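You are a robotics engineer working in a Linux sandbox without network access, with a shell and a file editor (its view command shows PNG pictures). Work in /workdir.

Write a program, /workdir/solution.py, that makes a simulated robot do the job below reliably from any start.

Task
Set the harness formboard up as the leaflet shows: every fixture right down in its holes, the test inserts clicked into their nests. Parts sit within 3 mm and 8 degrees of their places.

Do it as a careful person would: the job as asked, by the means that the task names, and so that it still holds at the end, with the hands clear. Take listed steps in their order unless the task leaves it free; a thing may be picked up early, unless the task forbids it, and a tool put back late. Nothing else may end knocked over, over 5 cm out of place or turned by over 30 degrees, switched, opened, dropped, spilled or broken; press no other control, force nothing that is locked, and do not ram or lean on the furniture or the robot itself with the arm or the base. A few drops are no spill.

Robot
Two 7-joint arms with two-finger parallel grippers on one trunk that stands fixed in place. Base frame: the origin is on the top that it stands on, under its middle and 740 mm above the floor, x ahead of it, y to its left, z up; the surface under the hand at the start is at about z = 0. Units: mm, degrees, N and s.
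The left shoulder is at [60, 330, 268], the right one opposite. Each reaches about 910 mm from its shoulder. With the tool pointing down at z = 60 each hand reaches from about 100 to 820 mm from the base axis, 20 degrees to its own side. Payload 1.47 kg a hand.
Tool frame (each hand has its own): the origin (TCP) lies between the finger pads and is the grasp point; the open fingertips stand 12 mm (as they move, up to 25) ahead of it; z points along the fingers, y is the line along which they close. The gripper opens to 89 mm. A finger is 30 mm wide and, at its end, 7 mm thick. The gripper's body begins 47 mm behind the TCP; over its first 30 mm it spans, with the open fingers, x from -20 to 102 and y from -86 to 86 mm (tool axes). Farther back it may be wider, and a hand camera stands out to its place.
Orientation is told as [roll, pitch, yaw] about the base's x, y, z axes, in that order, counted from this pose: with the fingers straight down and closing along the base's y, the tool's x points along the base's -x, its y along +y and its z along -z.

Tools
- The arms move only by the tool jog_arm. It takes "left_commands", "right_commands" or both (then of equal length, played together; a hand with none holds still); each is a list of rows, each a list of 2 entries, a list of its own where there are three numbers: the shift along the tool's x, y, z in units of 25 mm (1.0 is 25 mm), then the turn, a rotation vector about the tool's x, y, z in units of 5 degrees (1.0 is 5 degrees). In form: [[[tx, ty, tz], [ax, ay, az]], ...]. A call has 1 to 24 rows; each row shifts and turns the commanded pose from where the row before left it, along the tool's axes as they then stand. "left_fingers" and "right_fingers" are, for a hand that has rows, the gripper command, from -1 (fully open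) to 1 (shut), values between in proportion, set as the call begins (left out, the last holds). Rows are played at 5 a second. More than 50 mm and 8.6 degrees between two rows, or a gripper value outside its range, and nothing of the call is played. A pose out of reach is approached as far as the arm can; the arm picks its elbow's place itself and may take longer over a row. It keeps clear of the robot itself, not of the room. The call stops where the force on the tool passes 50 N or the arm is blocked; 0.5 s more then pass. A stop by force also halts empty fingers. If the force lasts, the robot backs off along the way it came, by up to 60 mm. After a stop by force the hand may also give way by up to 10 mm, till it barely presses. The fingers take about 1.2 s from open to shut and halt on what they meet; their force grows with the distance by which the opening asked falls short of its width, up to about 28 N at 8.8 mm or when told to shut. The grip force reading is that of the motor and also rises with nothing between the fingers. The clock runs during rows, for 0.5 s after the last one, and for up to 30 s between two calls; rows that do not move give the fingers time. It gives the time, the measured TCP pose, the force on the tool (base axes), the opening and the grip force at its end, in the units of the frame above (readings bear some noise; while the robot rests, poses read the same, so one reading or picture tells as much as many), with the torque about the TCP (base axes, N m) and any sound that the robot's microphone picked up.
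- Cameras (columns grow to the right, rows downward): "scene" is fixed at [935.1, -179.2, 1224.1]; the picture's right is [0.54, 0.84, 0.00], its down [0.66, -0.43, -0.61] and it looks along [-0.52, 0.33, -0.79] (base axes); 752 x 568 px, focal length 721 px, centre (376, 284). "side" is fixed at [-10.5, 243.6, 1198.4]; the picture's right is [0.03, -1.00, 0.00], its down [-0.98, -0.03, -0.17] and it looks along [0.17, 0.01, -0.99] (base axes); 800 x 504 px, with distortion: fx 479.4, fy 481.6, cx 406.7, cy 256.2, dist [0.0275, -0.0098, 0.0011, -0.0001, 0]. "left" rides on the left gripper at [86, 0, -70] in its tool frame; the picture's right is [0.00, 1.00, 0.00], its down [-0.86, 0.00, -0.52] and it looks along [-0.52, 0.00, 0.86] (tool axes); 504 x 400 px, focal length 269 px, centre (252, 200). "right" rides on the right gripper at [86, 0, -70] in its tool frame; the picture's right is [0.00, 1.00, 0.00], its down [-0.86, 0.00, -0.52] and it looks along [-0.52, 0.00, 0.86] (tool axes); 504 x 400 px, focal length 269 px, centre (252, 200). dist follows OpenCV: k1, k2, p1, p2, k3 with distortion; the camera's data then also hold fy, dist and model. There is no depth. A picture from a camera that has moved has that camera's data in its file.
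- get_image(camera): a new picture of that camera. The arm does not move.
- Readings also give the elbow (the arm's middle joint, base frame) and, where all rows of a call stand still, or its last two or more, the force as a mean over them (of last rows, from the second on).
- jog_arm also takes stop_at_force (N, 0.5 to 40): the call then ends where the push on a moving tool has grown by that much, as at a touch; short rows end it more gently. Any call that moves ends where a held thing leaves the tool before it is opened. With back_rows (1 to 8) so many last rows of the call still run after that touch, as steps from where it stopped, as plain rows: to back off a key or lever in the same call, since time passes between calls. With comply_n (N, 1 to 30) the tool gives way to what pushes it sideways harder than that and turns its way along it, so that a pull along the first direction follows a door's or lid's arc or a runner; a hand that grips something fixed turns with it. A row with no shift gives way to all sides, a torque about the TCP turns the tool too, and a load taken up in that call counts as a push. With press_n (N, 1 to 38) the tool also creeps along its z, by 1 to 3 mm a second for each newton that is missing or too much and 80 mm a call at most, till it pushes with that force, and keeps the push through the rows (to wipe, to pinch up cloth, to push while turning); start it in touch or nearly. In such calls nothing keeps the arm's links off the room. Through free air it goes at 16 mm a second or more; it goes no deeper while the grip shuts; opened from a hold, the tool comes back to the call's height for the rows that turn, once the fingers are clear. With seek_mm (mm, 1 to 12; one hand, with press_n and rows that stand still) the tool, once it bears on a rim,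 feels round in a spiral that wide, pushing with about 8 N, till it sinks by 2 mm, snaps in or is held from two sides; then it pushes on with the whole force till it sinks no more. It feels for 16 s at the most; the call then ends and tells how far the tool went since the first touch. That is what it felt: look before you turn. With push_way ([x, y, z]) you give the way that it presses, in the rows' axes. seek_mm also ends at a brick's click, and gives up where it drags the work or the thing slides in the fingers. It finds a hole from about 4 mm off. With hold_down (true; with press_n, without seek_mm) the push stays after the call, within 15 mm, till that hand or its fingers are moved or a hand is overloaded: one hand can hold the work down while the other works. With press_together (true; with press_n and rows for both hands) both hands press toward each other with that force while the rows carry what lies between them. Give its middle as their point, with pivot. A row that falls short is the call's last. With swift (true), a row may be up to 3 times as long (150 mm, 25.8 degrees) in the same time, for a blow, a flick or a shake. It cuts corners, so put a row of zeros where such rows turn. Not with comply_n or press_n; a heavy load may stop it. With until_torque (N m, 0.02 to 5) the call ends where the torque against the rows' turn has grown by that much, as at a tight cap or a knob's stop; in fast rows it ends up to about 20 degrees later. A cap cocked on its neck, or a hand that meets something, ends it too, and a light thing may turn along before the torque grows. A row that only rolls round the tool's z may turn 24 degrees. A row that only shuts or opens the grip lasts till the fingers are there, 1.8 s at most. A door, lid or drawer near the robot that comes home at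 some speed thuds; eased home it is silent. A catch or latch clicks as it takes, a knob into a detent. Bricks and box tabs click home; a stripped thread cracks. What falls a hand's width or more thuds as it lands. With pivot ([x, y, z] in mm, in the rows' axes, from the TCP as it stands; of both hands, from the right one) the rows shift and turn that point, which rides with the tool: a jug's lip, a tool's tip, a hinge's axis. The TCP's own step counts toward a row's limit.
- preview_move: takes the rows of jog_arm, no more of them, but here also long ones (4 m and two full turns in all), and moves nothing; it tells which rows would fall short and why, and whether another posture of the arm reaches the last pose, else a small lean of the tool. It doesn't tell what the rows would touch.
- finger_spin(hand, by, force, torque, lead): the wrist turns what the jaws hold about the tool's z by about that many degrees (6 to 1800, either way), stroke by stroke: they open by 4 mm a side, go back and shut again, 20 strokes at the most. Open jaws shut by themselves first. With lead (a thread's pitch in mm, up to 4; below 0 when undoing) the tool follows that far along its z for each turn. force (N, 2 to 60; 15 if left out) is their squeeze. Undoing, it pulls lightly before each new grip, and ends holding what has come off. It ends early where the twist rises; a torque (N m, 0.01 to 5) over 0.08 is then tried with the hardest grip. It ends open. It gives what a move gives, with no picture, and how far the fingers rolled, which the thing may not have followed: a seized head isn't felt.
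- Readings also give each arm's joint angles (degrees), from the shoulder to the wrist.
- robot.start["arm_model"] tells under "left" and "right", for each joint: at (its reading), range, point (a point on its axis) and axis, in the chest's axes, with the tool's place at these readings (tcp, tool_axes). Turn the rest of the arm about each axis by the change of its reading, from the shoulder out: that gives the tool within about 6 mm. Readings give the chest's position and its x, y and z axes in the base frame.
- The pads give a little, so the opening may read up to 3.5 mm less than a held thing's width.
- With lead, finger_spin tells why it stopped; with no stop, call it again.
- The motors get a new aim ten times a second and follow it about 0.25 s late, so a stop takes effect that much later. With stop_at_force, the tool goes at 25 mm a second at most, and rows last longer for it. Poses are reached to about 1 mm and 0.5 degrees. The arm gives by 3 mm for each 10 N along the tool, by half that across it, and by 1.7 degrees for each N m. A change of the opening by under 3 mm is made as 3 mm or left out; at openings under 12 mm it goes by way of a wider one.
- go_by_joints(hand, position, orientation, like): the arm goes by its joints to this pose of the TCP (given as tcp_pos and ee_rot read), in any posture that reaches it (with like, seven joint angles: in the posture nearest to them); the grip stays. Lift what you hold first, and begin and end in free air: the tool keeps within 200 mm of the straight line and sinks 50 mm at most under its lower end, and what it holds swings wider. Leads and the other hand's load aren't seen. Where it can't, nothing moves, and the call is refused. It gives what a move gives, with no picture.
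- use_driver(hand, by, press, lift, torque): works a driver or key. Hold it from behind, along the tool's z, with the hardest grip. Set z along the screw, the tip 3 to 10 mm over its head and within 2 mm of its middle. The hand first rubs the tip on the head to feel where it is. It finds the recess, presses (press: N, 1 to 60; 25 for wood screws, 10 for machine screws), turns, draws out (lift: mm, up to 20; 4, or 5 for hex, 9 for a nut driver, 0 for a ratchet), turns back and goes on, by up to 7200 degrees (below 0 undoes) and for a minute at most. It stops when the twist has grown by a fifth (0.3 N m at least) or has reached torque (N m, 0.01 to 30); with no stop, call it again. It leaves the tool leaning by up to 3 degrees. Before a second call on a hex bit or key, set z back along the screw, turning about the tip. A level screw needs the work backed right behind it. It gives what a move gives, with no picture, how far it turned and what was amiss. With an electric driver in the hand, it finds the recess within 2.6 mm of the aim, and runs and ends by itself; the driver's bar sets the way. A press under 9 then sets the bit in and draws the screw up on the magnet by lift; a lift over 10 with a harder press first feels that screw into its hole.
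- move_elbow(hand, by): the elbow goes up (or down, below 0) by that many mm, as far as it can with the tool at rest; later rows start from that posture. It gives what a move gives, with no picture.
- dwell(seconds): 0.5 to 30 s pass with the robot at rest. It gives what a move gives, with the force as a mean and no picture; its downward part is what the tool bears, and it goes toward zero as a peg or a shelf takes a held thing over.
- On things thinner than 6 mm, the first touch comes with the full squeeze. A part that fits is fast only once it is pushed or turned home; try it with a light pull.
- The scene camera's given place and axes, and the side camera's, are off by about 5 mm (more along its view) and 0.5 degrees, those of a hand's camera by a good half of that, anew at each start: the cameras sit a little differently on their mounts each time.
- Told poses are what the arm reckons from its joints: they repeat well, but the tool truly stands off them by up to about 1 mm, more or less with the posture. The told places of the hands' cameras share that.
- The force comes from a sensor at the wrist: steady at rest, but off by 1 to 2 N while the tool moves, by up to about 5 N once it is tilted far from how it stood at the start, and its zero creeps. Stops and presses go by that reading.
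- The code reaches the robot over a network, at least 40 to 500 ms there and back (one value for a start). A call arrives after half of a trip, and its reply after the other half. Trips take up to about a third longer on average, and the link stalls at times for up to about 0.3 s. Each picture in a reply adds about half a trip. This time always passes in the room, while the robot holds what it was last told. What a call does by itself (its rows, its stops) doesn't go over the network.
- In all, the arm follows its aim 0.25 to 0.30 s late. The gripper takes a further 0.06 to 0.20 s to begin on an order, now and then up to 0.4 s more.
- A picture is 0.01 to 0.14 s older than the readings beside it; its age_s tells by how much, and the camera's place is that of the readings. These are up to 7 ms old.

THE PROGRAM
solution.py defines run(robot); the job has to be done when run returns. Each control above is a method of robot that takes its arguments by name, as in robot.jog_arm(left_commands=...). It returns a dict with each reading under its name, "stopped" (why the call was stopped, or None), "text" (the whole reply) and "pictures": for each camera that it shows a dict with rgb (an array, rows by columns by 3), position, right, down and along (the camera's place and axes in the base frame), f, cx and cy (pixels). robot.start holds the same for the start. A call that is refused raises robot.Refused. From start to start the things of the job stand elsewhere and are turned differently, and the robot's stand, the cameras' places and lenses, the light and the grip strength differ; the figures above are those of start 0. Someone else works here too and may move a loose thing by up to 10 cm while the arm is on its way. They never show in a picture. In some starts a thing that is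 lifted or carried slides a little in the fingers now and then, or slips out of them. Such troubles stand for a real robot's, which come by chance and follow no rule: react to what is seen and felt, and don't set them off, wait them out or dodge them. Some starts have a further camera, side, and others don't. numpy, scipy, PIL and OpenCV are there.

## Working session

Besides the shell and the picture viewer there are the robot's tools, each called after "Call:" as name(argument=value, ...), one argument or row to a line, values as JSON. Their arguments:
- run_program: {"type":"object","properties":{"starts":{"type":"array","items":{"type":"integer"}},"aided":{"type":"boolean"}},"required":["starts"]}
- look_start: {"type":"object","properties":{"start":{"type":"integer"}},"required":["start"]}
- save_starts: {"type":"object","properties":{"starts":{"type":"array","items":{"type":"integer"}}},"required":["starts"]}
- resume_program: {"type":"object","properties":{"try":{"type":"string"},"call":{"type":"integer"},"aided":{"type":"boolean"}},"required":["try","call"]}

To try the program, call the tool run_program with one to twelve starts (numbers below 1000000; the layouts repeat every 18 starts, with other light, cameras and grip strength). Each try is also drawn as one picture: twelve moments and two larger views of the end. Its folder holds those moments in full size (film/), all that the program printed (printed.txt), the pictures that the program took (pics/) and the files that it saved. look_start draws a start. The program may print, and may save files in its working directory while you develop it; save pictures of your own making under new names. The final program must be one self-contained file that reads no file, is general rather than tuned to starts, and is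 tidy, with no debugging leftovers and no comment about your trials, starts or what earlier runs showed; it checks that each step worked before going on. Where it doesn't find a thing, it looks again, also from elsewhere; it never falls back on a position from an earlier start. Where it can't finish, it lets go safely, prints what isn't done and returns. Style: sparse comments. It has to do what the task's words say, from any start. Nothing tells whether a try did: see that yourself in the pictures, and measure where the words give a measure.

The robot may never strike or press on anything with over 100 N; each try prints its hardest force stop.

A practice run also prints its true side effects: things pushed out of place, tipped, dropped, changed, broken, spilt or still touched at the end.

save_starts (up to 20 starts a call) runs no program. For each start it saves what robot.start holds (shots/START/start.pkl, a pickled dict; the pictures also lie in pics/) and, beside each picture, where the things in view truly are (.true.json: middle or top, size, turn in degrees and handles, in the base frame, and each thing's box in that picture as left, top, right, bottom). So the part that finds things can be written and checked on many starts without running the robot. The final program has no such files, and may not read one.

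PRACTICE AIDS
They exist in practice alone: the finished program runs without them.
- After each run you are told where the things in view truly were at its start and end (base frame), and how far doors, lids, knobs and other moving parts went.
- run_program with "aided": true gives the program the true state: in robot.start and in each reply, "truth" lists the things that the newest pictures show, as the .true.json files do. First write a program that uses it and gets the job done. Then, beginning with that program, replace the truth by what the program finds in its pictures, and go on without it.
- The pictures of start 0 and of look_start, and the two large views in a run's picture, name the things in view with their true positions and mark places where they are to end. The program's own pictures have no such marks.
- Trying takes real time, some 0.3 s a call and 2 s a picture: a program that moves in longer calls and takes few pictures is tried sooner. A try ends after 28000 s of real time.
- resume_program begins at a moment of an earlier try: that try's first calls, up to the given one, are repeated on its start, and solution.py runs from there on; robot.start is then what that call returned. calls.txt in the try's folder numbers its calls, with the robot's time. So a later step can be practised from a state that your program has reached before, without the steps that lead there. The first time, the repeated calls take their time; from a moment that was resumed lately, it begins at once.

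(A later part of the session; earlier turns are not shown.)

```bash
cd /workdir; cat dev/src/g_arm.py dev/src/h_cell.py
```

```text
# ---------------------------------------------------------------- moving the arms

FAR = 60.0
SELF_MARGIN, ROOMY = 9.0, 30.0


class Trouble(Exception):
    """A step did not go as planned."""


def clearance(spheres, things, floor=-np.inf):
    """The least distance, up to FAR, from each row of spheres to the floor and the things."""
    flat = spheres.reshape(-1, 4)
    best = np.minimum(flat[:, 2] - floor - flat[:, 3], FAR)
    for shape, T in things:
        world = apply(T, shape.vertices)
        outside = np.maximum(world.min(0) - flat[:, :3], flat[:, :3] - world.max(0)).max(1) - flat[:, 3]
        limit = np.repeat(best.reshape(len(spheres), -1).min(1), spheres.shape[1])
        near = np.flatnonzero(outside < limit)
        if len(near):
            best[near] = np.minimum(best[near], shape.distance(apply(inv(T), flat[near, :3])) - flat[near, 3])
    return best.reshape(len(spheres), -1).min(1)


def chain_through(nodes, joined):
    """A short chain of joined postures from the first of the nodes to the second, or None."""
    length = np.linalg.norm((nodes[:, None] - nodes) * [1, 1, 1, 1, 0.5, 0.5, 0.3], axis=2)
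    for k in np.argsort(length[0] + length[1])[:40]:
        if joined(nodes[0], nodes[k]) and joined(nodes[k], nodes[1]):
            return nodes[[0, k, 1]]
    group, links, pairs = np.arange(len(nodes)), np.zeros_like(length), np.transpose(np.triu_indices(len(nodes), 1))
    apart = ((i, j) for i, j in pairs[np.argsort(length[tuple(pairs.T)])] if group[i] != group[j])
    for i, j in itertools.islice(apart, 900):
        if group[0] != group[1] and joined(nodes[i], nodes[j]):
            group[group == group[j]], links[i, j] = group[i], 1
    if group[0] != group[1]:
        return None
    before, ahead, chain = dijkstra(links, False, 1, return_predecessors=True)[1], [0], [0]
    while ahead[-1] != 1:
        ahead.append(before[ahead[-1]])
    while chain[-1] != 1:
        rest = ahead[ahead.index(chain[-1]) + 1:]
        chain.append(next((k for k in rest[:0:-1] if joined(nodes[chain[-1]], nodes[k])), rest[0]))
    return nodes[chain]


def upward(tool):
    """Up, in the plane of the fingers."""
    return unit(Z - tool[2, 1] * tool[:3, 1])


class Arm:
    """One arm with its gripper and camera. `load` is the held part and its pose in the tool's frame."""

    def __init__(self, cell, hand):
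        self.cell, self.hand, self.load, self.width = cell, hand, None, 0.0
        start = cell.robot.start
        self.kin = Kinematics(start["arm_model"][hand], pose(start["chest position"], np.array(start["chest axes"]).T))
        self.column = (GUARDED_COLUMN, pose(self.kin.shoulder * [1, 1, 0]))
        self.mount = inv(self.T) @ camera_pose(start["pictures"][hand])
        self.aim, self.top, self.board, self.gain = self.T, None, None, 1.0
        self.setbacks, self.trail = [], []

    def read(self, name):
        return np.array(self.cell.readings[f"{self.hand}_{name}"], float)

    @property
    def T(self):
        return pose(self.read("tcp_pos"), Rotation.from_euler("xyz", self.read("ee_rot"), degrees=True).as_matrix() @ DOWN)

    @property
    def q(self):
        return self.read("joint angles")

    @property
    def opening(self):
        return float(self.read("width"))

    @property
    def holding(self):
        return self.load is not None and self.opening > 3

    @property
    def regripped(self):
        """Whether the load has moved so that the jaws hold it at another width."""
        return self.holding and abs(self.opening - self.width) > 4

    @property
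    def other(self):
        return next(arm for arm in self.cell.arms if arm is not self)

    @property
    def parking(self):
        return np.array([140 * self.kin.side * self.kin.sense, -5, 0, 105, 0, 70, 0])

    @property
    def parked(self):
        return np.abs(self.q - self.parking)[:6].max() < 12

    def hand_spheres(self, opening=None):
        spheres = [PALM, finger_spheres(self.opening if opening is None else opening)]
        if self.load:
            part, T = self.load
            spheres.append(np.c_[apply(T, part.shape.points[::12]), np.ones(len(part.shape.points[::12]))])
        return np.vstack(spheres)

    def margins(self, q, hand, things, floor=0.0, other=None):
        """Clearance to the room and to the robot itself for rows of joint angles."""
        T, links = self.kin.spheres(q)
        front = np.concatenate([links[:, WRIST], carry(T, hand)], 1)
        whole = np.concatenate([links[:, 2:WRIST.start], front], 1)
        T2, links2 = self.other.kin.spheres(self.other.parking if other is None else other)
        coarse = whole[:, whole[0, :, 3] > 10]
        own = [clearance(whole, [(MAST, pose()), self.other.column]), clearance(front, [self.column]),
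               sphere_gap(front[:, front[0, :, 3] > 10], links[:, UPPER_ARM]),
               sphere_gap(coarse, np.concatenate([links2, carry(T2, np.vstack([PALM, (0, 0, 0, 45)]))], 1))]
        return np.minimum(clearance(whole, things, 0), clearance(front, [], floor)), np.min(own, 0)

    def effort(self, q):
        """How awkward the postures are: near joint limits, swivelled or stretched."""
        slack = np.minimum(q - self.kin.low, self.kin.high - q)
        return (np.clip(1 - slack / 22, 0, 1) ** 2).sum(1) + (q[:, 2] / 50) ** 2 + np.clip(1 - q[:, 3] / 45, 0, 1)

    def route(self, goal, things):
        """A chain of postures from here to the goal whose straight joins are all clear."""
        hand, ends = self.hand_spheres(), np.array([self.q, goal])
        tools = self.kin.forward(ends)[0]
        floor = min(self.cell.headroom, (carry(tools, hand) @ [0, 0, 1, -1]).min() - 8)
        room, own = self.margins(ends, hand, things, other=self.other.q)
        room = min(20, room.min() - 2)

        def clear(q):
            a, b = self.margins(q, hand, things, floor - room, self.other.q)
            return (a > room) & (b > min(margin, own.min() - 2))

        def joined(a, b):
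            return clear(np.linspace(a, b, int(np.abs(a - b).max() / 3) + 3)[1:-1]).all()

        for margin, count in ((ROOMY, 60), (SELF_MARGIN + 7, 300)):
            if joined(*ends):
                return ends
            nodes = self.waypoints(ends, count)
            chain = chain_through(np.vstack([ends, nodes[clear(nodes)]]), joined)
            if chain is not None:
                return chain
        raise Trouble("no clear way for the arm")

    def waypoints(self, ends, count):
        """Postures by which a way between two others may lead: the latest ones, raised and swung ones, and some by chance."""
        tools = self.kin.forward(ends)[0]
        lifted = [q[ok] for q, ok in (self.kin.solve(shifted(tools, Z * height), ends) for height in (40, 100, 200))]
        folded = np.tile(ends, (3, 1))
        folded[:, 1:6] = np.repeat([(-5, 0, 105, 0, 70), (-35, 0, 115, 0, 80), (-70, 0, 150, 0, 95)], 2, 0)
        swung = np.repeat(np.vstack([ends, *lifted, folded])[:, None], 7, 1)
        swung[..., 0] = np.linspace(*ends[:, 0], 7)
        chance = np.random.default_rng(len(self.trail))
        q = ends[0] + np.clip(chance.uniform(-0.2, 1.2, (count, 7)), 0, 1) * (ends[1] - ends[0])
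        q[:, 1:6] += chance.random((count, 1)) ** 2 * (chance.uniform([-65, 0, 90, 0, 50], [0, 0, 145, 0, 90], (count, 5)) - q[:, 1:6])
        q = np.clip(q + chance.normal(0, [10, 5, 0, 5, 0, 8, 25], q.shape), self.kin.low + 9, self.kin.high - 9)
        return np.vstack([*self.trail[-12:], *lifted, *swung, q])

    def legs(self, a, b):
        """The move from a to b, cut so that the tool goes nearly straight in each piece."""
        path = self.kin.forward(np.linspace(a, b, 9))[0][:, :3, 3]
        bulge = np.linalg.norm(path - np.linspace(path[0], path[-1], 9), axis=1).max()
        if bulge < 90 and path[:, 2].min() > min(path[0, 2], path[-1, 2]) - 25 and np.abs(a - b).max() < 150:
            return [b]
        return self.legs(a, (a + b) / 2) + self.legs((a + b) / 2, b)

    def travel(self, goal, T=None):
        """Goes by the joints to a posture; T is its tool pose where that matters exactly."""
        if np.abs(goal - self.q).max() < 0.5:
            return
        chain, self.top = self.route(goal, self.cell.things()), None
        stops = [q for a, b in zip(chain, chain[1:]) for q in self.legs(a, b)]
        self.trail += list(chain[:-1])
        for q in stops:
            self.swing(q, T if q is stops[-1] else None)

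    def swing(self, q, T=None, halvings=2):
        """One move by the joints; where the robot refuses it, it is asked for in halves."""
        target = self.kin.forward(q)[0][0] if T is None else T
        angles = Rotation.from_matrix(target[:3, :3] @ DOWN).as_euler("xyz", degrees=True)
        try:
            reply = self.cell.call("go_by_joints", hand=self.hand, position=target[:3, 3].tolist(),
                                   orientation=angles.tolist(), like=q.tolist())
        except Trouble:
            if not halvings:
                raise
            self.swing((self.q + q) / 2, None, halvings - 1)
            return self.swing(q, T, halvings - 1)
        arrived = not reply.get("stopped") and gap(self.T, target)[0] < 8
        self.aim = target if arrived else self.T
        if not arrived:
            raise Trouble(f"the {self.hand} arm was stopped on its way: {reply.get('stopped')}")

    def park(self):
        if not self.parked:
            self.travel(np.r_[self.parking[:6], self.q[6]])

    def approach(self, stance):
        """Goes to the top of a stance and makes sure that the robot can come down from there."""
        try:
            self.other.park()
            self.travel(stance.posture, stance.top)
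            way = [blend(self.aim, stance.tool, s) for s in np.linspace(0, 1, 13)]
            if f"{self.hand} hand would fall short" in self.rows([inv(a) @ b for a, b in zip(way, way[1:])], "preview_move"):
                raise Trouble(f"the {self.hand} arm can't come down there")
        except Trouble:
            self.setbacks.append((stance.tool, 6))
            raise
        self.top = stance.top

    def rows(self, rows, call="jog_arm", **options):
        rows = [[(row[:3, 3] / 25).tolist(), (rotvec(row[:3, :3]) / 5).tolist()] for row in rows]
        return self.cell.call(call, **{f"{self.hand}_commands": rows}, **options)

    def jog(self, T, step=20.0, **options):
        """Goes straight to a pose; tells whether it got there."""
        length, angle = gap(self.aim, T)
        n = int(np.clip(np.ceil(max(length / step, angle / 5)), 1, 24))
        way = [blend(self.aim, T, i / n) for i in range(n + 1)]
        reply = self.rows([inv(a) @ b for a, b in zip(way, way[1:])], **options)
        arrived = not reply.get("stopped") and gap(self.T, T)[0] < 3.5
        self.aim = T if arrived else self.T
        return arrived

    def settle(self, T):
        """Goes to a pose and works off the sideways error of the joints."""
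        arrived = self.jog(T, 8, stop_at_force=6)
        for _ in range(3):
            error = (T[:3, 3] - self.T[:3, 3]) * [1, 1, 0]
            if not arrived or np.linalg.norm(error) < 0.45:
                break
            arrived = self.jog(shifted(self.aim, 0.8 * error))
        return arrived

    def press(self, force, rows=5, **options):
        """Pushes straight down."""
        reply = self.rows([pose()] * rows, press_n=force, push_way=(-self.T[2, :3]).tolist(), **options)
        self.aim = self.T
        return reply

    def open(self, opening):
        self.rows([pose()], **{f"{self.hand}_fingers": float(np.clip(1 - 2 * opening / FULL_OPENING, -1, 1))})

    def rise(self):
        """Goes up, gently at first, until the hand and its load are over everything on the bench."""
        missing = self.cell.headroom - (carry(self.T[None], self.hand_spheres())[0] @ [0, 0, 1, -1]).min()
        if missing > 10:
            top = pose((self.aim if self.top is None else self.top)[:3, 3], self.aim[:3, :3])
            top[2, 3] = self.aim[2, 3] + missing
            if self.jog(shifted(self.aim, (Z if self.load else upward(top)) * min(missing, 25)), 5, stop_at_force=20):
                self.jog(top, 15)

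    def look(self):
        self.cell.call("dwell", seconds=0.5)
        picture = self.cell.robot.get_image(camera=self.hand)["pictures"][self.hand]
        spheres = np.vstack([self.kin.spheres(self.q)[1][0, :WRIST.start], self.other.spheres()])
        return View(picture, self.T @ self.mount, self.fingers() + self.other.fingers() + self.cell.frame(), spheres, gain=self.gain)

    def fingers(self):
        return [(FINGER, self.T @ pose(R=rot(Z, turn)) @ pose([0, self.opening / 2, tip_reach(self.opening)])) for turn in (0, 180)]

    def spheres(self):
        T, links = self.kin.spheres(self.q)
        return np.vstack([links[0], carry(T, PALM)[0], carry(T, finger_spheres(self.opening))[0]])

    def viewpoints(self, target, distance, slant, earlier=(), ignore=None, facing=None):
        """Postures, best first, that show the target from about that distance and slant, and from a new side."""
        busy = self.other.load is not None
        choice = grid(range(0, 360, 15), (-25, -10, 5, 18, 31) + (44,) * busy, (1, 1.25, 1.55) + (1.9,) * busy)
        tools = np.array([pose(R=rot(Z, yaw) @ rot(Y, pitch) @ DOWN) for yaw, pitch, _ in choice])
        cameras = tools @ self.mount
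        tools[:, :3, 3] = target - cameras[:, :3, 2] * choice[:, 2:] * distance - cameras[:, :3, 3]
        q, ok = self.kin.postures(tools)
        if not ok.any():
            return []
        q, choice, cameras = q[ok], choice[ok], tools[ok] @ self.mount
        room, own = self.margins(q, self.hand_spheres(), self.cell.things(), self.cell.headroom - 40, self.other.q if busy else None)
        cost = (((np.degrees(np.arccos(-cameras[:, 2, 2])) - slant) / 18) ** 2 + 3 * (choice[:, 2] - 1) + self.effort(q)
                + np.abs(q - self.q).max(1) / 400 + np.clip(1 - room / 50, 0, 1) + np.clip(1 - own / 50, 0, 1))
        for view in earlier:
            cost += (3 + 5 * busy) * np.exp(-(np.linalg.norm(cameras[:, :3, 2] - unit(target - view.eye), axis=1) / 0.75) ** 2)
        if facing is not None:
            cost += 12 * np.clip(0.7 + cameras[:, :3, 2] @ facing, 0, 1)
        spots = target + grid((-14, 14), (-14, 14), (-4, 12))
        things, spheres = self.cell.frame() + self.cell.things(ignore), NO_SPHERES
        if busy:
            part, G = self.other.load
            spots, things, spheres = apply(self.other.T @ G, part.shape.points[::6]), things + self.other.fingers(), self.other.spheres()
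        usable = [k for k in np.argsort(cost) if room[k] > 20 and own[k] > ROOMY][:25 + 50 * busy]
        for k in usable:
            cost[k] += (4 + 4 * busy) * (1 - in_sight(cameras[k, :3, 3], spots, things, spheres).mean())
        return [(cost[k], q[k]) for k in sorted(usable, key=cost.__getitem__)]


def camera_pose(picture):
    axes = np.c_[picture["right"], picture["down"], picture["along"]]
    return pose(picture["position"], Rotation.from_matrix(axes).as_matrix())


# ---------------------------------------------------------------- the work cell

SURE, DOUBTFUL = 0.5, 0.28


class Cell:
    """The robot with what it knows of the bench."""

    def __init__(self, robot):
        self.robot, self.readings, self.heard = robot, dict(robot.start), []
        self.arms = [Arm(self, hand) for hand in HANDS]
        self.board, self.leaflet, self.racks, self.parts = None, None, [], []
        self.headroom, self.views, self.doubts = 310.0, [], []

    def call(self, name, **arguments):
        try:
            reply = getattr(self.robot, name)(**arguments)
        except self.robot.Refused as refusal:
            raise Trouble(f"{name} was refused: {refusal}") from None
        self.readings.update(reply)
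        self.heard += ["snap"] * ("snap" in str(reply.get("heard")))
        return reply

    def frame(self):
        """The tall things that hide parts of the bench."""
        leaflet = [] if self.leaflet is None else [(LEAFLET, self.leaflet)]
        return [(MAST, pose()), *((COLUMN, arm.column[1]) for arm in self.arms), *leaflet]

    def furniture(self):
        if self.board is None:
            return []
        return [(BOARD, self.board), *((RACK, T) for T in self.racks), (LEAFLET, self.leaflet)]

    def things(self, *but):
        held = [arm.load[0] for arm in self.arms if arm.load]
        return self.furniture() + [(p.shape, p.T) for p in self.parts if p not in but and p not in held]

    def vacant(self, points):
        """Where a loose part can be at all."""
        under = (np.abs(apply(inv(self.leaflet), points))[:, :2] < LEAFLET.high[:2]).all(1)
        return ~under & (points[:, 2] < 80) & (clearance(np.c_[points, np.zeros(len(points))][:, None], self.frame()) > 7)

    def scene(self):
        picture = self.robot.get_image(camera="scene")["pictures"]["scene"]
        return View(picture, camera_pose(picture), self.frame(), np.vstack([arm.spheres() for arm in self.arms]), 5)

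    def look_at(self, target, distance, slant, earlier=(), ignore=None, arms=None, facing=None):
        """A picture of the target by whichever hand sees it best."""
        options = []
        for arm in arms or self.arms:
            postures = arm.viewpoints(target, distance, slant, earlier, ignore, facing)[:3]
            options += [(cost + 1.2 * arm.parked, q, arm) for cost, q in postures]
        for _, q, arm in sorted(options, key=lambda option: option[0]):
            try:
                if not arm.other.load:
                    arm.other.park()
                arm.travel(q)
                self.views.append(arm.look())
                return self.views[-1]
            except Trouble as trouble:
                note("another viewpoint:", trouble)
        return None

    def find_furniture(self):
        for arm in self.arms:
            arm.jog(shifted(arm.T, Z * max(0, 380 - arm.T[2, 3])), 30)
        for arm in sorted(self.arms, key=lambda arm: -arm.kin.side * arm.T[1, 3]):
            arm.park()
        views = [self.scene()]
        for attempt in range(3):
            for arm in self.arms:
                target = np.array([380 - 40 * attempt, arm.kin.side * (200 - 80 * attempt), 0])
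                views += filter(None, [self.look_at(target, 560, 10, views[1:], arms=[arm])])
            for view in views:
                view.slack = 5
            board, fit = find_flat(BOARD, views, np.array([300, 0, 0]), (120, 440), range(-8, 9, 2))
            leaflet, shown = find_flat(LEAFLET, views, board[:3, 3] + [300, 0, 0], (120, 240), range(-20, 21, 2))
            board, fit = refine(BOARD, board, views, [(LEAFLET, leaflet)], flat_prior(board, 10, 2))
            note("furniture", board[:3, 3], fit, leaflet[:3, 3], shown)
            if fit > 0.5 and shown > 0.45:
                self.board, self.leaflet, self.headroom = board, leaflet, 105.0
                self.racks = [board @ pose([0, y, 0]) for y in (-365, 365)]
                return
        raise Trouble("the board and its leaflet were not found")

    def calibrate(self, arm):
        """Finds how the hand's camera truly sits, from pictures of the board's print."""
        views, tools = [], []
        nearest = np.clip(arm.kin.shoulder[1] - self.board[1, 3], -330, 330) * 0.1
        for shot in range(11):
            target = apply(self.board, [0, nearest + (-120, 120, 0, 60, -60)[shot % 5], BOARD_TOP])
            view = self.look_at(target, (270, 220)[shot % 2], (25, 38, 15)[shot % 3], views, arms=[arm])
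            if view:
                views.append(view)
                tools.append(arm.T)
            if view and len(views) >= 6:
                mount, board, agreeing = calibrate_camera(tools, views, arm.mount, self.board)
                note("  mount", (inv(arm.mount) @ mount)[:3, 3].round(2), board[:3, 3].round(2), rotvec(board[:3, :3]).round(2), len(agreeing))
                if len(agreeing) >= 5:
                    arm.mount, arm.board, arm.gain = mount, board, white_balance(agreeing, board)
                    return
        raise Trouble(f"the {arm.hand} camera could not be calibrated")

    def showing(self, point, distance, ignore=None):
        """The pictures, nearest first, that show a point from within that distance."""
        spots, things = point + grid((-8, 8), (-8, 8), [5]), self.things(ignore)
        views = sorted(self.views, key=lambda view: np.linalg.norm(view.eye - point))
        return [view for view in views
                if np.linalg.norm(view.eye - point) < distance and view.shows(spots, things).mean() > 0.7]

    def inspect(self, kind, centre, span=16):
        """Fits a part near the centre to close pictures from different sides."""
        views, things = self.showing(centre, 300)[:3], self.things()
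        for _ in range(3):
            if any(angle_between(a.eye - centre, b.eye - centre) > 50 for a, b in itertools.combinations(views, 2)):
                break
            views += filter(None, [self.look_at(centre, 220, 42, views)])
        if not views:
            return None
        T, fit = fit_part(kind, views, centre, span, things)
        if DOUBTFUL - 0.1 < fit < SURE:
            views += filter(None, [self.look_at(T[:3, 3], 190, 40, views)])
        if np.abs(T[:3, 3] - centre).max() > span - 4 or fit < SURE:
            T, fit = max((T, fit), fit_part(kind, views, T[:3, 3], 12, things), key=lambda found: found[1])
        note("inspect", kind, centre, "->", T[:3, 3], round(fit, 2), len(views))
        if fit < DOUBTFUL or not self.vacant(T[None, :3, 3])[0]:
            return None
        T = squared(SHAPES[kind], T, views, things)
        fit *= 0.7 ** sum(name == kind and np.linalg.norm(place - T[:3, 3]) < 8 for name, place in self.doubts)
        return Part(kind, self.find_mouth(T, views) if kind == "insert" else T, fit)

    def find_mouth(self, T, views):
        """The insert's pose with its z through the open end."""
        faces, things = [Z, -Z, Y, -Y], self.things()
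        for wanted in faces + [None]:
            values = [openness(T, face, views, things) for face in faces]
            if wanted is None or max(value or 0 for value in values) > OPEN_END + 0.04:
                break
            if openness(T, wanted, views, things) is None and T[2, :3] @ wanted > -0.5:
                normal = T[:3, :3] @ wanted
                views += filter(None, [self.look_at(T[:3, 3], 210, 48 * (1 - abs(normal[2])), facing=normal)])
        note("mouth", [value and round(float(value), 2) for value in values])
        mouth = faces[np.argmax([OPEN_END if value is None else value for value in values])]
        T = T @ pose(R=np.c_[X, np.cross(mouth, X), mouth])
        return squared(INSERT, refine(INSERT, T, views, things)[0], views, things)

    def loose(self, kind):
        return [part for part in self.parts if part.kind == kind and part.slot is None]

    def missing(self, kind, least=0.0):
        """How many parts of a kind are neither seated nor found with at least that fit."""
        known = [part for part in self.parts if part.kind == kind and (part.slot is not None or part.fit > least)]
        return sum(name == kind for name, _, _ in PLAN) - len(known)

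    def gather(self, kind, chart, tried, least):
        """Takes a closer look at the likeliest places of a kind's missing parts, and keeps the best fits."""
        def fresh(point):
            known = tried + [part.place for part in self.parts if (SHAPES[kind], part.shape) not in MATES]
            return all(np.linalg.norm((point - p)[:2]) > 14 for p in known) and self.vacant(point[None])[0]

        rough = []
        for point in itertools.islice(filter(fresh, chart.peaks(kind)), 8 + 2 * self.missing(kind)):
            views = self.showing(point, 600)[:3]
            if views:
                rough.append(Part(kind, *fit_part(kind, views, point + 5 * Z, 16, self.things())))
        for guess in sorted(rough, key=lambda part: -part.fit):
            if guess.fit < least or self.missing(kind, SURE) <= 0:
                break
            if fresh(guess.place) and not any(map(guess.overlaps, self.parts)):
                tried.append(guess.place)
                part = self.inspect(kind, guess.place)
                if part and not any(map(part.overlaps, self.parts)):
                    self.parts.append(part)
        while self.missing(kind) < 0:
            self.parts.remove(min(self.loose(kind), key=lambda part: part.fit))

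    def survey(self, kinds, near=None):
        """Looks over the bench, beginning near a place if one is given, until all parts of those kinds are found."""
        self.views, tried = [], {kind: [] for kind in kinds}
        chart = Chart([335, self.board[1, 3]], (375, 655), self.furniture())
        interest = self.vacant(chart.points) * np.where(np.abs(chart.points[:, 2] - BOARD_TOP - 15) < 1, 0.4, 1)
        interest *= np.exp(-(((chart.points - self.board[:3, 3]) / [330, 640, 999]) ** 4).sum(1))
        if near is not None:
            closeness = np.exp(-np.sum((chart.points - near)[:, :2] ** 2, 1) / 130 ** 2)
            interest, chart.bias = (interest > 0) * (0.03 * interest + closeness), 1 + 2 * closeness
        for attempt, shots in enumerate((9, 4, 5, 5, 5) if near is None else (2, 3, 7, 5, 5)):
            for _ in range(shots):
                target = chart.next_target(interest, 90 if shots > 6 else 40)
                view = self.look_at(target, 340, 12 + 6 * attempt, self.showing(target, 450)[:3])
                if view:
                    chart.add(view)
            for kind in sorted(kinds, key=lambda kind: PAINTS[kind][1][0], reverse=True):
                if self.missing(kind, SURE):
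                    self.gather(kind, chart, tried[kind], 0.3 - 0.05 * attempt)
            if not any(self.missing(kind, SURE - 0.04 * attempt) for kind in kinds):
                return
```

```bash
cd /workdir; cat dev/src/i_grips.py dev/src/j_plan.py
```

```text
# ---------------------------------------------------------------- ways to hold a part

def patch(x, y, z):
    """Points a millimetre apart over (low, high) ranges; a single number is a half size."""
    return grid(*[np.arange(-s, s + 0.1) if np.isscalar(s) else np.arange(s[0], s[1] + 0.1) for s in (x, y, z)])


def fork_faces(span):
    ends = np.vstack([patch(2, (y - 2, y + 2), 0) for y in (-span, span)])
    return [(X, 16, patch(0, span + 4.5, (-18, -7)), 0), (Y, 2 * span + 12, patch(6.5, 0, (-18, -7)), 0), (Z, 63, ends, 1.5)]


# Where the pads may bear: closing direction, width, the points of the two faces, and a cost.
FACES = {NEST: [(s * Y, 40, patch(23, 0, (-3, 15)), 0) for s in (1, -1)] + [(s * X, 48, patch(0, 19, (-3, 15)), 0) for s in (1, -1)],
         INSERT: [(X, 22, patch(0, 13, 14), 0), (Y, 28, patch(10, 0, 14), 0), (Z, 30, patch(10, 13, 0), 0.5)],
         POST: [(Y, 10, patch(0, 0, (-6, 26)), 0), (Y, 19, patch(0, 0, (-16.5, -8.5)), 0), (Z, 58, patch(3, 3, 0), 2)],
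         SLEEVE: [(Y, 26.8, patch(0, 0, 12.5), 0), (Z, 26, patch(9, 9, 0), 0.5)],
         WIDE_FORK: fork_faces(13), NARROW_FORK: fork_faces(9)}


def likenesses(shape, T):
    """The poses that look the same as T."""
    step = {NEST: 360, POST: 15, SLEEVE: 15}.get(shape, 180)
    if step == 15 and abs(T[2, 2]) < 0.98:
        side, step = unit(np.cross(Z, T[:3, 2])), 180
        T = pose(T[:3, 3], np.c_[np.cross(side, T[:3, 2]), side, T[:3, 2]])
    turns = [rot(Z, spin) for spin in range(0, 360, step)]
    return T @ all_poses([(0, 0, 0)], turns + [R @ rot(Y, 180) for R in turns if shape is SLEEVE])


class Grips:
    """Tool poses in a part's frame, with the jaws' widths and costs. Those of one family differ only in place."""

    def __init__(self, poses, widths, costs, families):
        self.poses, self.widths, self.costs, self.families = map(np.array, (poses, widths, costs, families))


@functools.cache
def grips_of(shape):
    rows = []
    for family, ((y, width, points, extra), pitch) in enumerate(itertools.product(FACES[shape], range(0, 181, 15))):
        z = rot(y, pitch) @ (X if y[2] else -Z)
        x = np.cross(y, z)
        u, v, hand = points @ x, points @ z, np.vstack([finger_spheres(width), BODY])
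        for side, depth in grid(np.arange(-12, 13, 2 if width != 10 and np.ptp(v) < 32 else 4), np.arange(4, 29, 1.25)):
            side, tip = side + u.mean(), v.min() + depth
            held = (np.abs(u - side) < 14.5) & (v < tip - 0.7)
            spread = np.sqrt(u[held].var() + v[held].var()) if held.any() else 0
            H = pose(side * x + (tip - tip_reach(width)) * z, np.c_[x, y, z])
            if spread > 2.1 and clearance(carry(H[None], hand), [(shape, pose())])[0] > -0.3:
                lever = np.linalg.norm(points[held].mean(0)[:2])
                cost = 4 / spread + lever / 25 + abs(u[held].mean() - side) / 30 + 0.04 * max(0, 12 - depth)
                rows.append((H, width, cost + extra, family))
    return Grips(*zip(*rows))


# ---------------------------------------------------------------- choosing how to move a part

FLIP = pose(R=rot(Z, 180))
# Heights over its resting place: where a part meets its holes, and between which it may be let go; and how deep it sinks.
Entry = namedtuple("Entry", "meets lowest highest sinks")
ENTRY = {shape: Entry(12, 0.5, 6.5, 12) for shape in PINS} | {INSERT: Entry(11, 2, 5, 11), SLEEVE: Entry(36, 0.5, 22, 0)}
ON_TOP = Entry(0, 0, 12, 0)
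PLAYS = (6.0, 3.0)
# A hand at a part: the part's pose, the tool's, the jaws' play, and the pose and posture from which it comes down.
Stance = namedtuple("Stance", "arm part tool width play top posture")


def finger_room(tools, widths, play, things, floor=0.0):
    room = np.full(len(tools), FAR)
    for width in np.unique(widths):
        spheres = np.vstack([finger_spheres(width), finger_spheres(width + 2 * play), BODY + [0, 0, 0, 3]])
        for k in np.array_split(np.flatnonzero(widths == width), len(tools) // 2000 + 1):
            if len(k):
                room[k] = clearance(carry(tools[k], spheres), things, floor)
    return room


def lowest_tips(tools, widths):
    tips = tools[..., 2, 3] + tools[..., 2, 2] * tip_reach(widths)
    return tips - 15 * np.abs(tools[..., 2, 0]) - (widths / 2 + 7) * np.abs(tools[..., 2, 1])


def release_height(shape, T, tools, widths, entry):
    """How far over its resting pose T a part is let go, so that the fingertips stay off the surface."""
    surface = apply(T, shape.vertices)[:, 2].min() + entry.sinks
    return np.maximum(surface + 1.8 - lowest_tips(tools, widths), entry.lowest)


def reach_costs(arm, tools, things):
    """How awkward the tool poses are for an arm; infinite where it can't take them."""
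    cost = np.full(len(tools), np.inf)
    index = np.flatnonzero(np.linalg.norm(tools[:, :3, 3] - 200 * tools[:, :3, 2] - arm.kin.shoulder, axis=1) < 800)
    if len(index):
        q, ok = arm.kin.postures(tools[index])
        index, q = index[ok], q[ok]
    if len(index):
        room, own = arm.margins(q, PALM, things)
        awkward = arm.effort(q) + np.clip(1 - room / 25, 0, 1) + 4 * np.clip(1 - own / 50, 0, 1) ** 2
        cost[index] = np.where((room > 0) & (own > SELF_MARGIN - 5), awkward, np.inf)
    return cost


def setback_costs(arm, tools):
    """Tool poses like those that went wrong before cost more."""
    cost = np.zeros(tools.shape[:-2])
    for T, penalty in arm.setbacks:
        distance = np.linalg.norm(tools[..., :3, 3] - T[:3, 3], axis=-1)
        turned = np.sum(tools[..., :3, :3] * T[:3, :3], axis=(-1, -2)) < 1 + 2 * np.cos(np.radians(10))
        cost += penalty * np.exp(-(distance / 12) ** 2) * ~turned
    return cost


class Site:
    """Poses of a part at one place, and what it costs each hand, either way round, to hold it there by each grip.

    With an entry, the part is brought there and may be let go a little higher where the fingers need the room."""

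    def __init__(self, cell, shape, poses, things, grips=None, use=True, entry=None, plays=PLAYS):
        self.cell, self.poses, self.things, self.plays = cell, poses, things, plays
        self.grips = grips = grips or grips_of(shape)
        self.tools = poses[:, None] @ grips.poses
        widths = np.broadcast_to(grips.widths, self.tools.shape[:2])
        self.rises, self.depth = np.zeros(widths.shape), entry.meets if entry else 0
        if entry:
            self.rises = release_height(shape, poses[0], self.tools, widths, entry)
            self.tools[..., 2, 3] += self.rises
            use = use & (self.rises <= entry.highest)
        tilt, roll = np.degrees(np.arccos(np.clip(-self.tools[..., 2, 2], -1, 1))), np.abs(self.tools[..., 2, 1])
        use = use & (tilt < 68) & (roll < (0.2 if shape in (POST, SLEEVE) else 0.65)) & (lowest_tips(self.tools, widths) > 1.4)

        def near(shapes):
            return [(s, T) for s, T in shapes if s.distance(apply(inv(T), poses[:1, :3, 3]))[0] < 130]

        cost, self.room = np.full(widths.shape, np.inf), np.full(widths.shape, -np.inf)
        for k, play in enumerate(plays):
            todo = use & (cost > 0.7)
            self.room[todo] = room = finger_room(self.tools[todo], widths[todo], play, near(things))
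            cost[todo] = np.minimum(cost[todo], np.where(room > 1.4, 1.2 / np.maximum(room, 1) + 0.6 * k, np.inf))
        todo, body = np.isfinite(cost), near([(MAST, pose()), *(arm.column for arm in cell.arms)])
        if body:
            own = finger_room(self.tools[todo], widths[todo], plays[-1], body, -np.inf)
            cost[todo] += np.where(own > SELF_MARGIN, 5 * np.clip(1 - own / ROOMY, 0, 1) ** 2, np.inf)
        cost += 0.5 * (tilt / 45) ** 2 + 2 * roll + self.rises / (20 if self.depth else 3)
        self.costs = np.array([[cost + setback_costs(arm, self.tools @ T) for T in (pose(), FLIP)] for arm in cell.arms])
        groups = [(p, members) for family in np.unique(grips.families)
                  for members in [np.flatnonzero(grips.families == family)]
                  for p in np.flatnonzero(np.isfinite(cost[:, members]).any(1))]
        if groups:
            tools = np.array([self.tools[p, m[(cost[p, m] + grips.costs[m]).argmin()]] for p, m in groups])
            for a, arm in enumerate(cell.arms):
                reach = reach_costs(arm, np.vstack([tools, tools @ FLIP]), things).reshape(2, -1)
                for (p, members), both in zip(groups, reach.T):
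                    self.costs[a, :, p, members] += both

    @property
    def best(self):
        """The least cost for each hand, way round and grip."""
        return self.costs.min(2)

    @property
    def usable(self):
        return np.isfinite(self.costs).any((0, 1, 2))

    def only(self, arm):
        """Rules out all but that hand, the way round that the grips give."""
        self.costs[self.cell.arms.index(arm.other)] = self.costs[:, 1] = np.inf
        return self

    def skewed_grips(self):
        """Slightly shifted and turned variants of the grips that leave the fingers most room."""
        index = np.argsort(-self.room.max(0), kind="stable")[:200]
        skews = grid((-1, 0, 1), range(-6, 7, 2))
        poses = self.grips.poses[index, None] @ np.array([pose(X * x, rot(Z, turn)) for x, turn in skews])
        widths, costs, families = (np.repeat(a[index, None], len(skews), 1)
                                   for a in (self.grips.widths, self.grips.costs, self.grips.families))
        return Grips(poses.reshape(-1, 4, 4), widths.ravel(), (costs + np.abs(skews[:, 1]) / 10).ravel(),
                     (20 * families + skews[:, 1]).ravel())

    def stance(self, a, flip, grip):
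        """The checked stance for a choice of hand, way round and grip, or None."""
        costs, arm, width = self.costs[a, flip], self.cell.arms[a], self.grips.widths[grip]
        for p in np.argsort(costs[:, grip])[:4]:
            if np.isinf(costs[p, grip]):
                break
            tool = self.tools[p, grip] @ (FLIP if flip else pose())
            room = [finger_room(tool[None], np.array([width]), play, self.things)[0] for play in self.plays]
            for play in self.plays[0 if room[0] > min(3, room[-1]) - 0.3 else -1:]:
                way = way_down(arm, tool, width + 2 * play, max(self.depth - self.rises[p, grip], 0), self.things)
                if way:
                    return Stance(arm, shifted(self.poses[p], Z * self.rises[p, grip]), tool, width, play, *way)
            alike = (self.grips.families == self.grips.families[grip])
            costs[p, alike] += 0.15
            costs[p, alike & (np.linalg.norm(self.grips.poses - self.grips.poses[grip], axis=(1, 2)) < 3.5)] = np.inf
        return None


def way_down(arm, tool, opening, depth, things):
    """The pose over the bench from which the tool can come down in the plane of its fingers, and the posture there."""
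    q, ok = arm.kin.postures(tool[None])
    if not ok[0]:
        return None
    up, hand = upward(tool), np.vstack([PALM + [0, 0, 0, 2], finger_spheres(opening)])
    height = max(arm.cell.headroom - (carry(tool[None], hand)[0] @ [0, 0, 1, -1]).min(), depth + 40) / up[2]
    outward, ways = unit((tool[:3, 3] - arm.kin.shoulder) * [1, 1, 0]), []
    for aside in (0, -100 * tool[:3, 2] * [1, 1, 0], 60 * outward, -60 * outward):
        middle = shifted(tool, up * (depth + 25))
        top = shifted(tool, up * height + aside)
        way = np.array([blend(tool, middle, s) for s in (0, 0.3, 0.6)] + [blend(middle, top, s) for s in np.linspace(0, 1, 6)])
        path, ok = arm.kin.solve(way, np.repeat(q, len(way), 0))
        if ok.all():
            room, own = arm.margins(path, hand, things)
            if room.min() > 1.2 and room[-1] > 10 and own.min() > SELF_MARGIN:
                ways.append((own[-1], top, path[-1]))
                if own[-1] > ROOMY:
                    break
    return max(ways, key=lambda way: way[0])[1:] if ways else None


def choose(*sites, rounds=60):
    """The cheapest checked stances at the sites that share one hand and grip, with their cost."""
    for _ in range(rounds):
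        total = sum(site.best for site in sites) + sites[0].grips.costs
        choice = np.unravel_index(total.argmin(), total.shape)
        if np.isinf(total[choice]):
            break
        stances = list(itertools.takewhile(bool, (site.stance(*choice) for site in sites)))
        if len(stances) == len(sites):
            return total[choice], stances
    return np.inf, None


def estimate(*sites):
    return (sum(site.best for site in sites) + sites[0].grips.costs).min()


def pushes(cell, part, length=35):
    """Ways, best first, to push a part along with shut fingertips to where it can be gripped: arm, tool pose and stroke."""
    things, points, options = cell.things(part), apply(part.T, part.shape.points), []
    floor, body = points[:, 2].min(), np.c_[points, np.zeros(len(points))]
    leans = grid(range(0, 360, 90), range(-45, 46, 15), range(-30, 31, 15))
    for heading in range(0, 360, 20):
        way = rot(Z, heading) @ X
        path = body[points[:, 2] > floor + 3] + np.linspace(0, length, 5)[:, None, None] * [*way, 0]
        room = clearance(path, things + cell.frame())
        if room.min() < np.clip(room[0], 0, 2.5) - 0.4:
            continue
        tools = all_poses([(0, 0, 0)], [rot(Z, heading + yaw) @ rot(Y, pitch) @ rot(X, roll) @ DOWN for yaw, pitch, roll in leans])
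        tools[:, 2, 3] = floor + 2.5 - lowest_tips(tools, 0)
        for tool, spheres in zip(tools, carry(tools, finger_spheres(0))):
            tool[:2, 3] = (part.place - spheres[spheres[:, 2] < floor + 10, :3].mean(0))[:2]
            low = spheres[spheres[:, 2] - spheres[:, 3] < points[:, 2].max() + 2]
            tool[:3, 3] -= way * (4 + (low @ [*way, 1]).max() + tool[:3, 3] @ way - (points @ way).min())
        stroke, cost = way * (length + 4), np.abs(leans[:, 1:]).sum(1) / 60 + (leans[:, 0] % 180 == 0) - room[-1] / 10
        free = np.min([finger_room(shifted(tools, stroke * s), np.zeros(len(tools)), 0, things) for s in (0, 0.5, 1)], 0) > 2
        if free.any():
            cost += min(12, estimate(Site(cell, part.shape, likenesses(part.shape, shifted(part.T, way * length)), things)))
            for arm in cell.arms:
                reach = np.maximum(*(reach_costs(arm, shifted(tools[free], stroke * s), things) for s in (0, 1)))
                total = cost[free] + reach + setback_costs(arm, tools[free])
                options += [(c, arm, tool, stroke) for c, tool in zip(total, tools[free]) if np.isfinite(c)]
    return [option[1:] for option in sorted(options, key=lambda option: option[0])]


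def free_spots(cell, part, racks):
    """Roomy places on the table, and on the racks if these are allowed, well apart and best first."""
    points = grid(np.arange(130, 641, 15), cell.board[1, 3] + np.arange(-555, 556, 15), [0])
    room, things = np.full(len(points), 110.0), cell.things(part) + cell.frame()
    for shape, T in things:
        inside = (shape.high - np.abs(apply(inv(T), points)))[:, :2].min(1)
        on_top = (inside > 35) & (shape is RACK and racks)
        points[on_top, 2] = RACK_TOP
        distance = shape.distance(apply(inv(T), points * [1, 1, 0] + 14 * Z)) + 25 * (shape in (RACK, BOARD))
        room = np.where(on_top, room, np.minimum(room, distance))
    radii = np.array([np.linalg.norm((points - arm.kin.shoulder)[:, :2], axis=1) for arm in cell.arms])
    score = room - np.abs(radii - 470).min(0) / 6 - np.abs(points[:, 1] - cell.board[1, 3]) / 20
    score[(room < 65) | ~cell.vacant(points)] = -np.inf
    spots = []
    while len(spots) < 6 and np.isfinite(score.max()):
        spots.append(points[score.argmax()])
        score[np.linalg.norm(points - spots[-1], axis=1) < 170] = -np.inf
    return spots


# The sides that may be up when a part is put down on the way, with a cost for the risk that it topples or rolls.
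STATIONS = {NEST: [(Z, 0.5), (Y, 0), (-Y, 0)], INSERT: [(Z, 0), (X, 0), (Y, 0)], POST: [(Z, 1), (X, 1)],
            SLEEVE: [(Z, 0), (X, 4)], WIDE_FORK: [(X, 0), (Z, 1)], NARROW_FORK: [(X, 0), (Z, 1)]}


def stations(cell, part, grips, fetch, onward):
    """Sets of poses in which to put a part down, cheapest first with the move that follows.

    fetch tells what it costs each hand, either way round, to get the part by each of the grips; onward is its next site."""
    shape, things, options = part.shape, cell.things(part), []
    for up, risk in STATIONS[shape] + [(part.T[2, :3], 8)]:
        if any(cost < risk + 2 for cost, _ in options):
            continue
        R = align(up, Z)
        for spot in free_spots(cell, part, not (shape in PINS and up[2] > 0.5)):
            place = spot - Z * ((shape.vertices @ R[2]).min() - 0.3)
            yaws = [0] if up is Z and shape in (POST, SLEEVE) else range(0, 180 if up is Z and shape is not NEST else 360, 30)
            poses = np.array([likenesses(shape, pose(place, rot(Z, yaw) @ R)) for yaw in yaws])

            def leg(grips, costs, entry):
                site = Site(cell, shape, np.vstack(poses), things, grips, np.isfinite(costs).any((0, 1)), entry, PLAYS[:1])
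                return (site.costs.reshape(2, 2, *poses.shape[:2], -1).min(3) + (costs + grips.costs)[:, :, None]).min((0, 1, 3))

            there = leg(grips, fetch, ON_TOP) + risk
            if np.isfinite(there).any():
                options += zip(there + np.minimum(leg(onward.grips, onward.best, None), 14 - 2 * up[2]), poses)
    return [poses for cost, poses in sorted(options, key=lambda option: option[0]) if np.isfinite(cost)]
```

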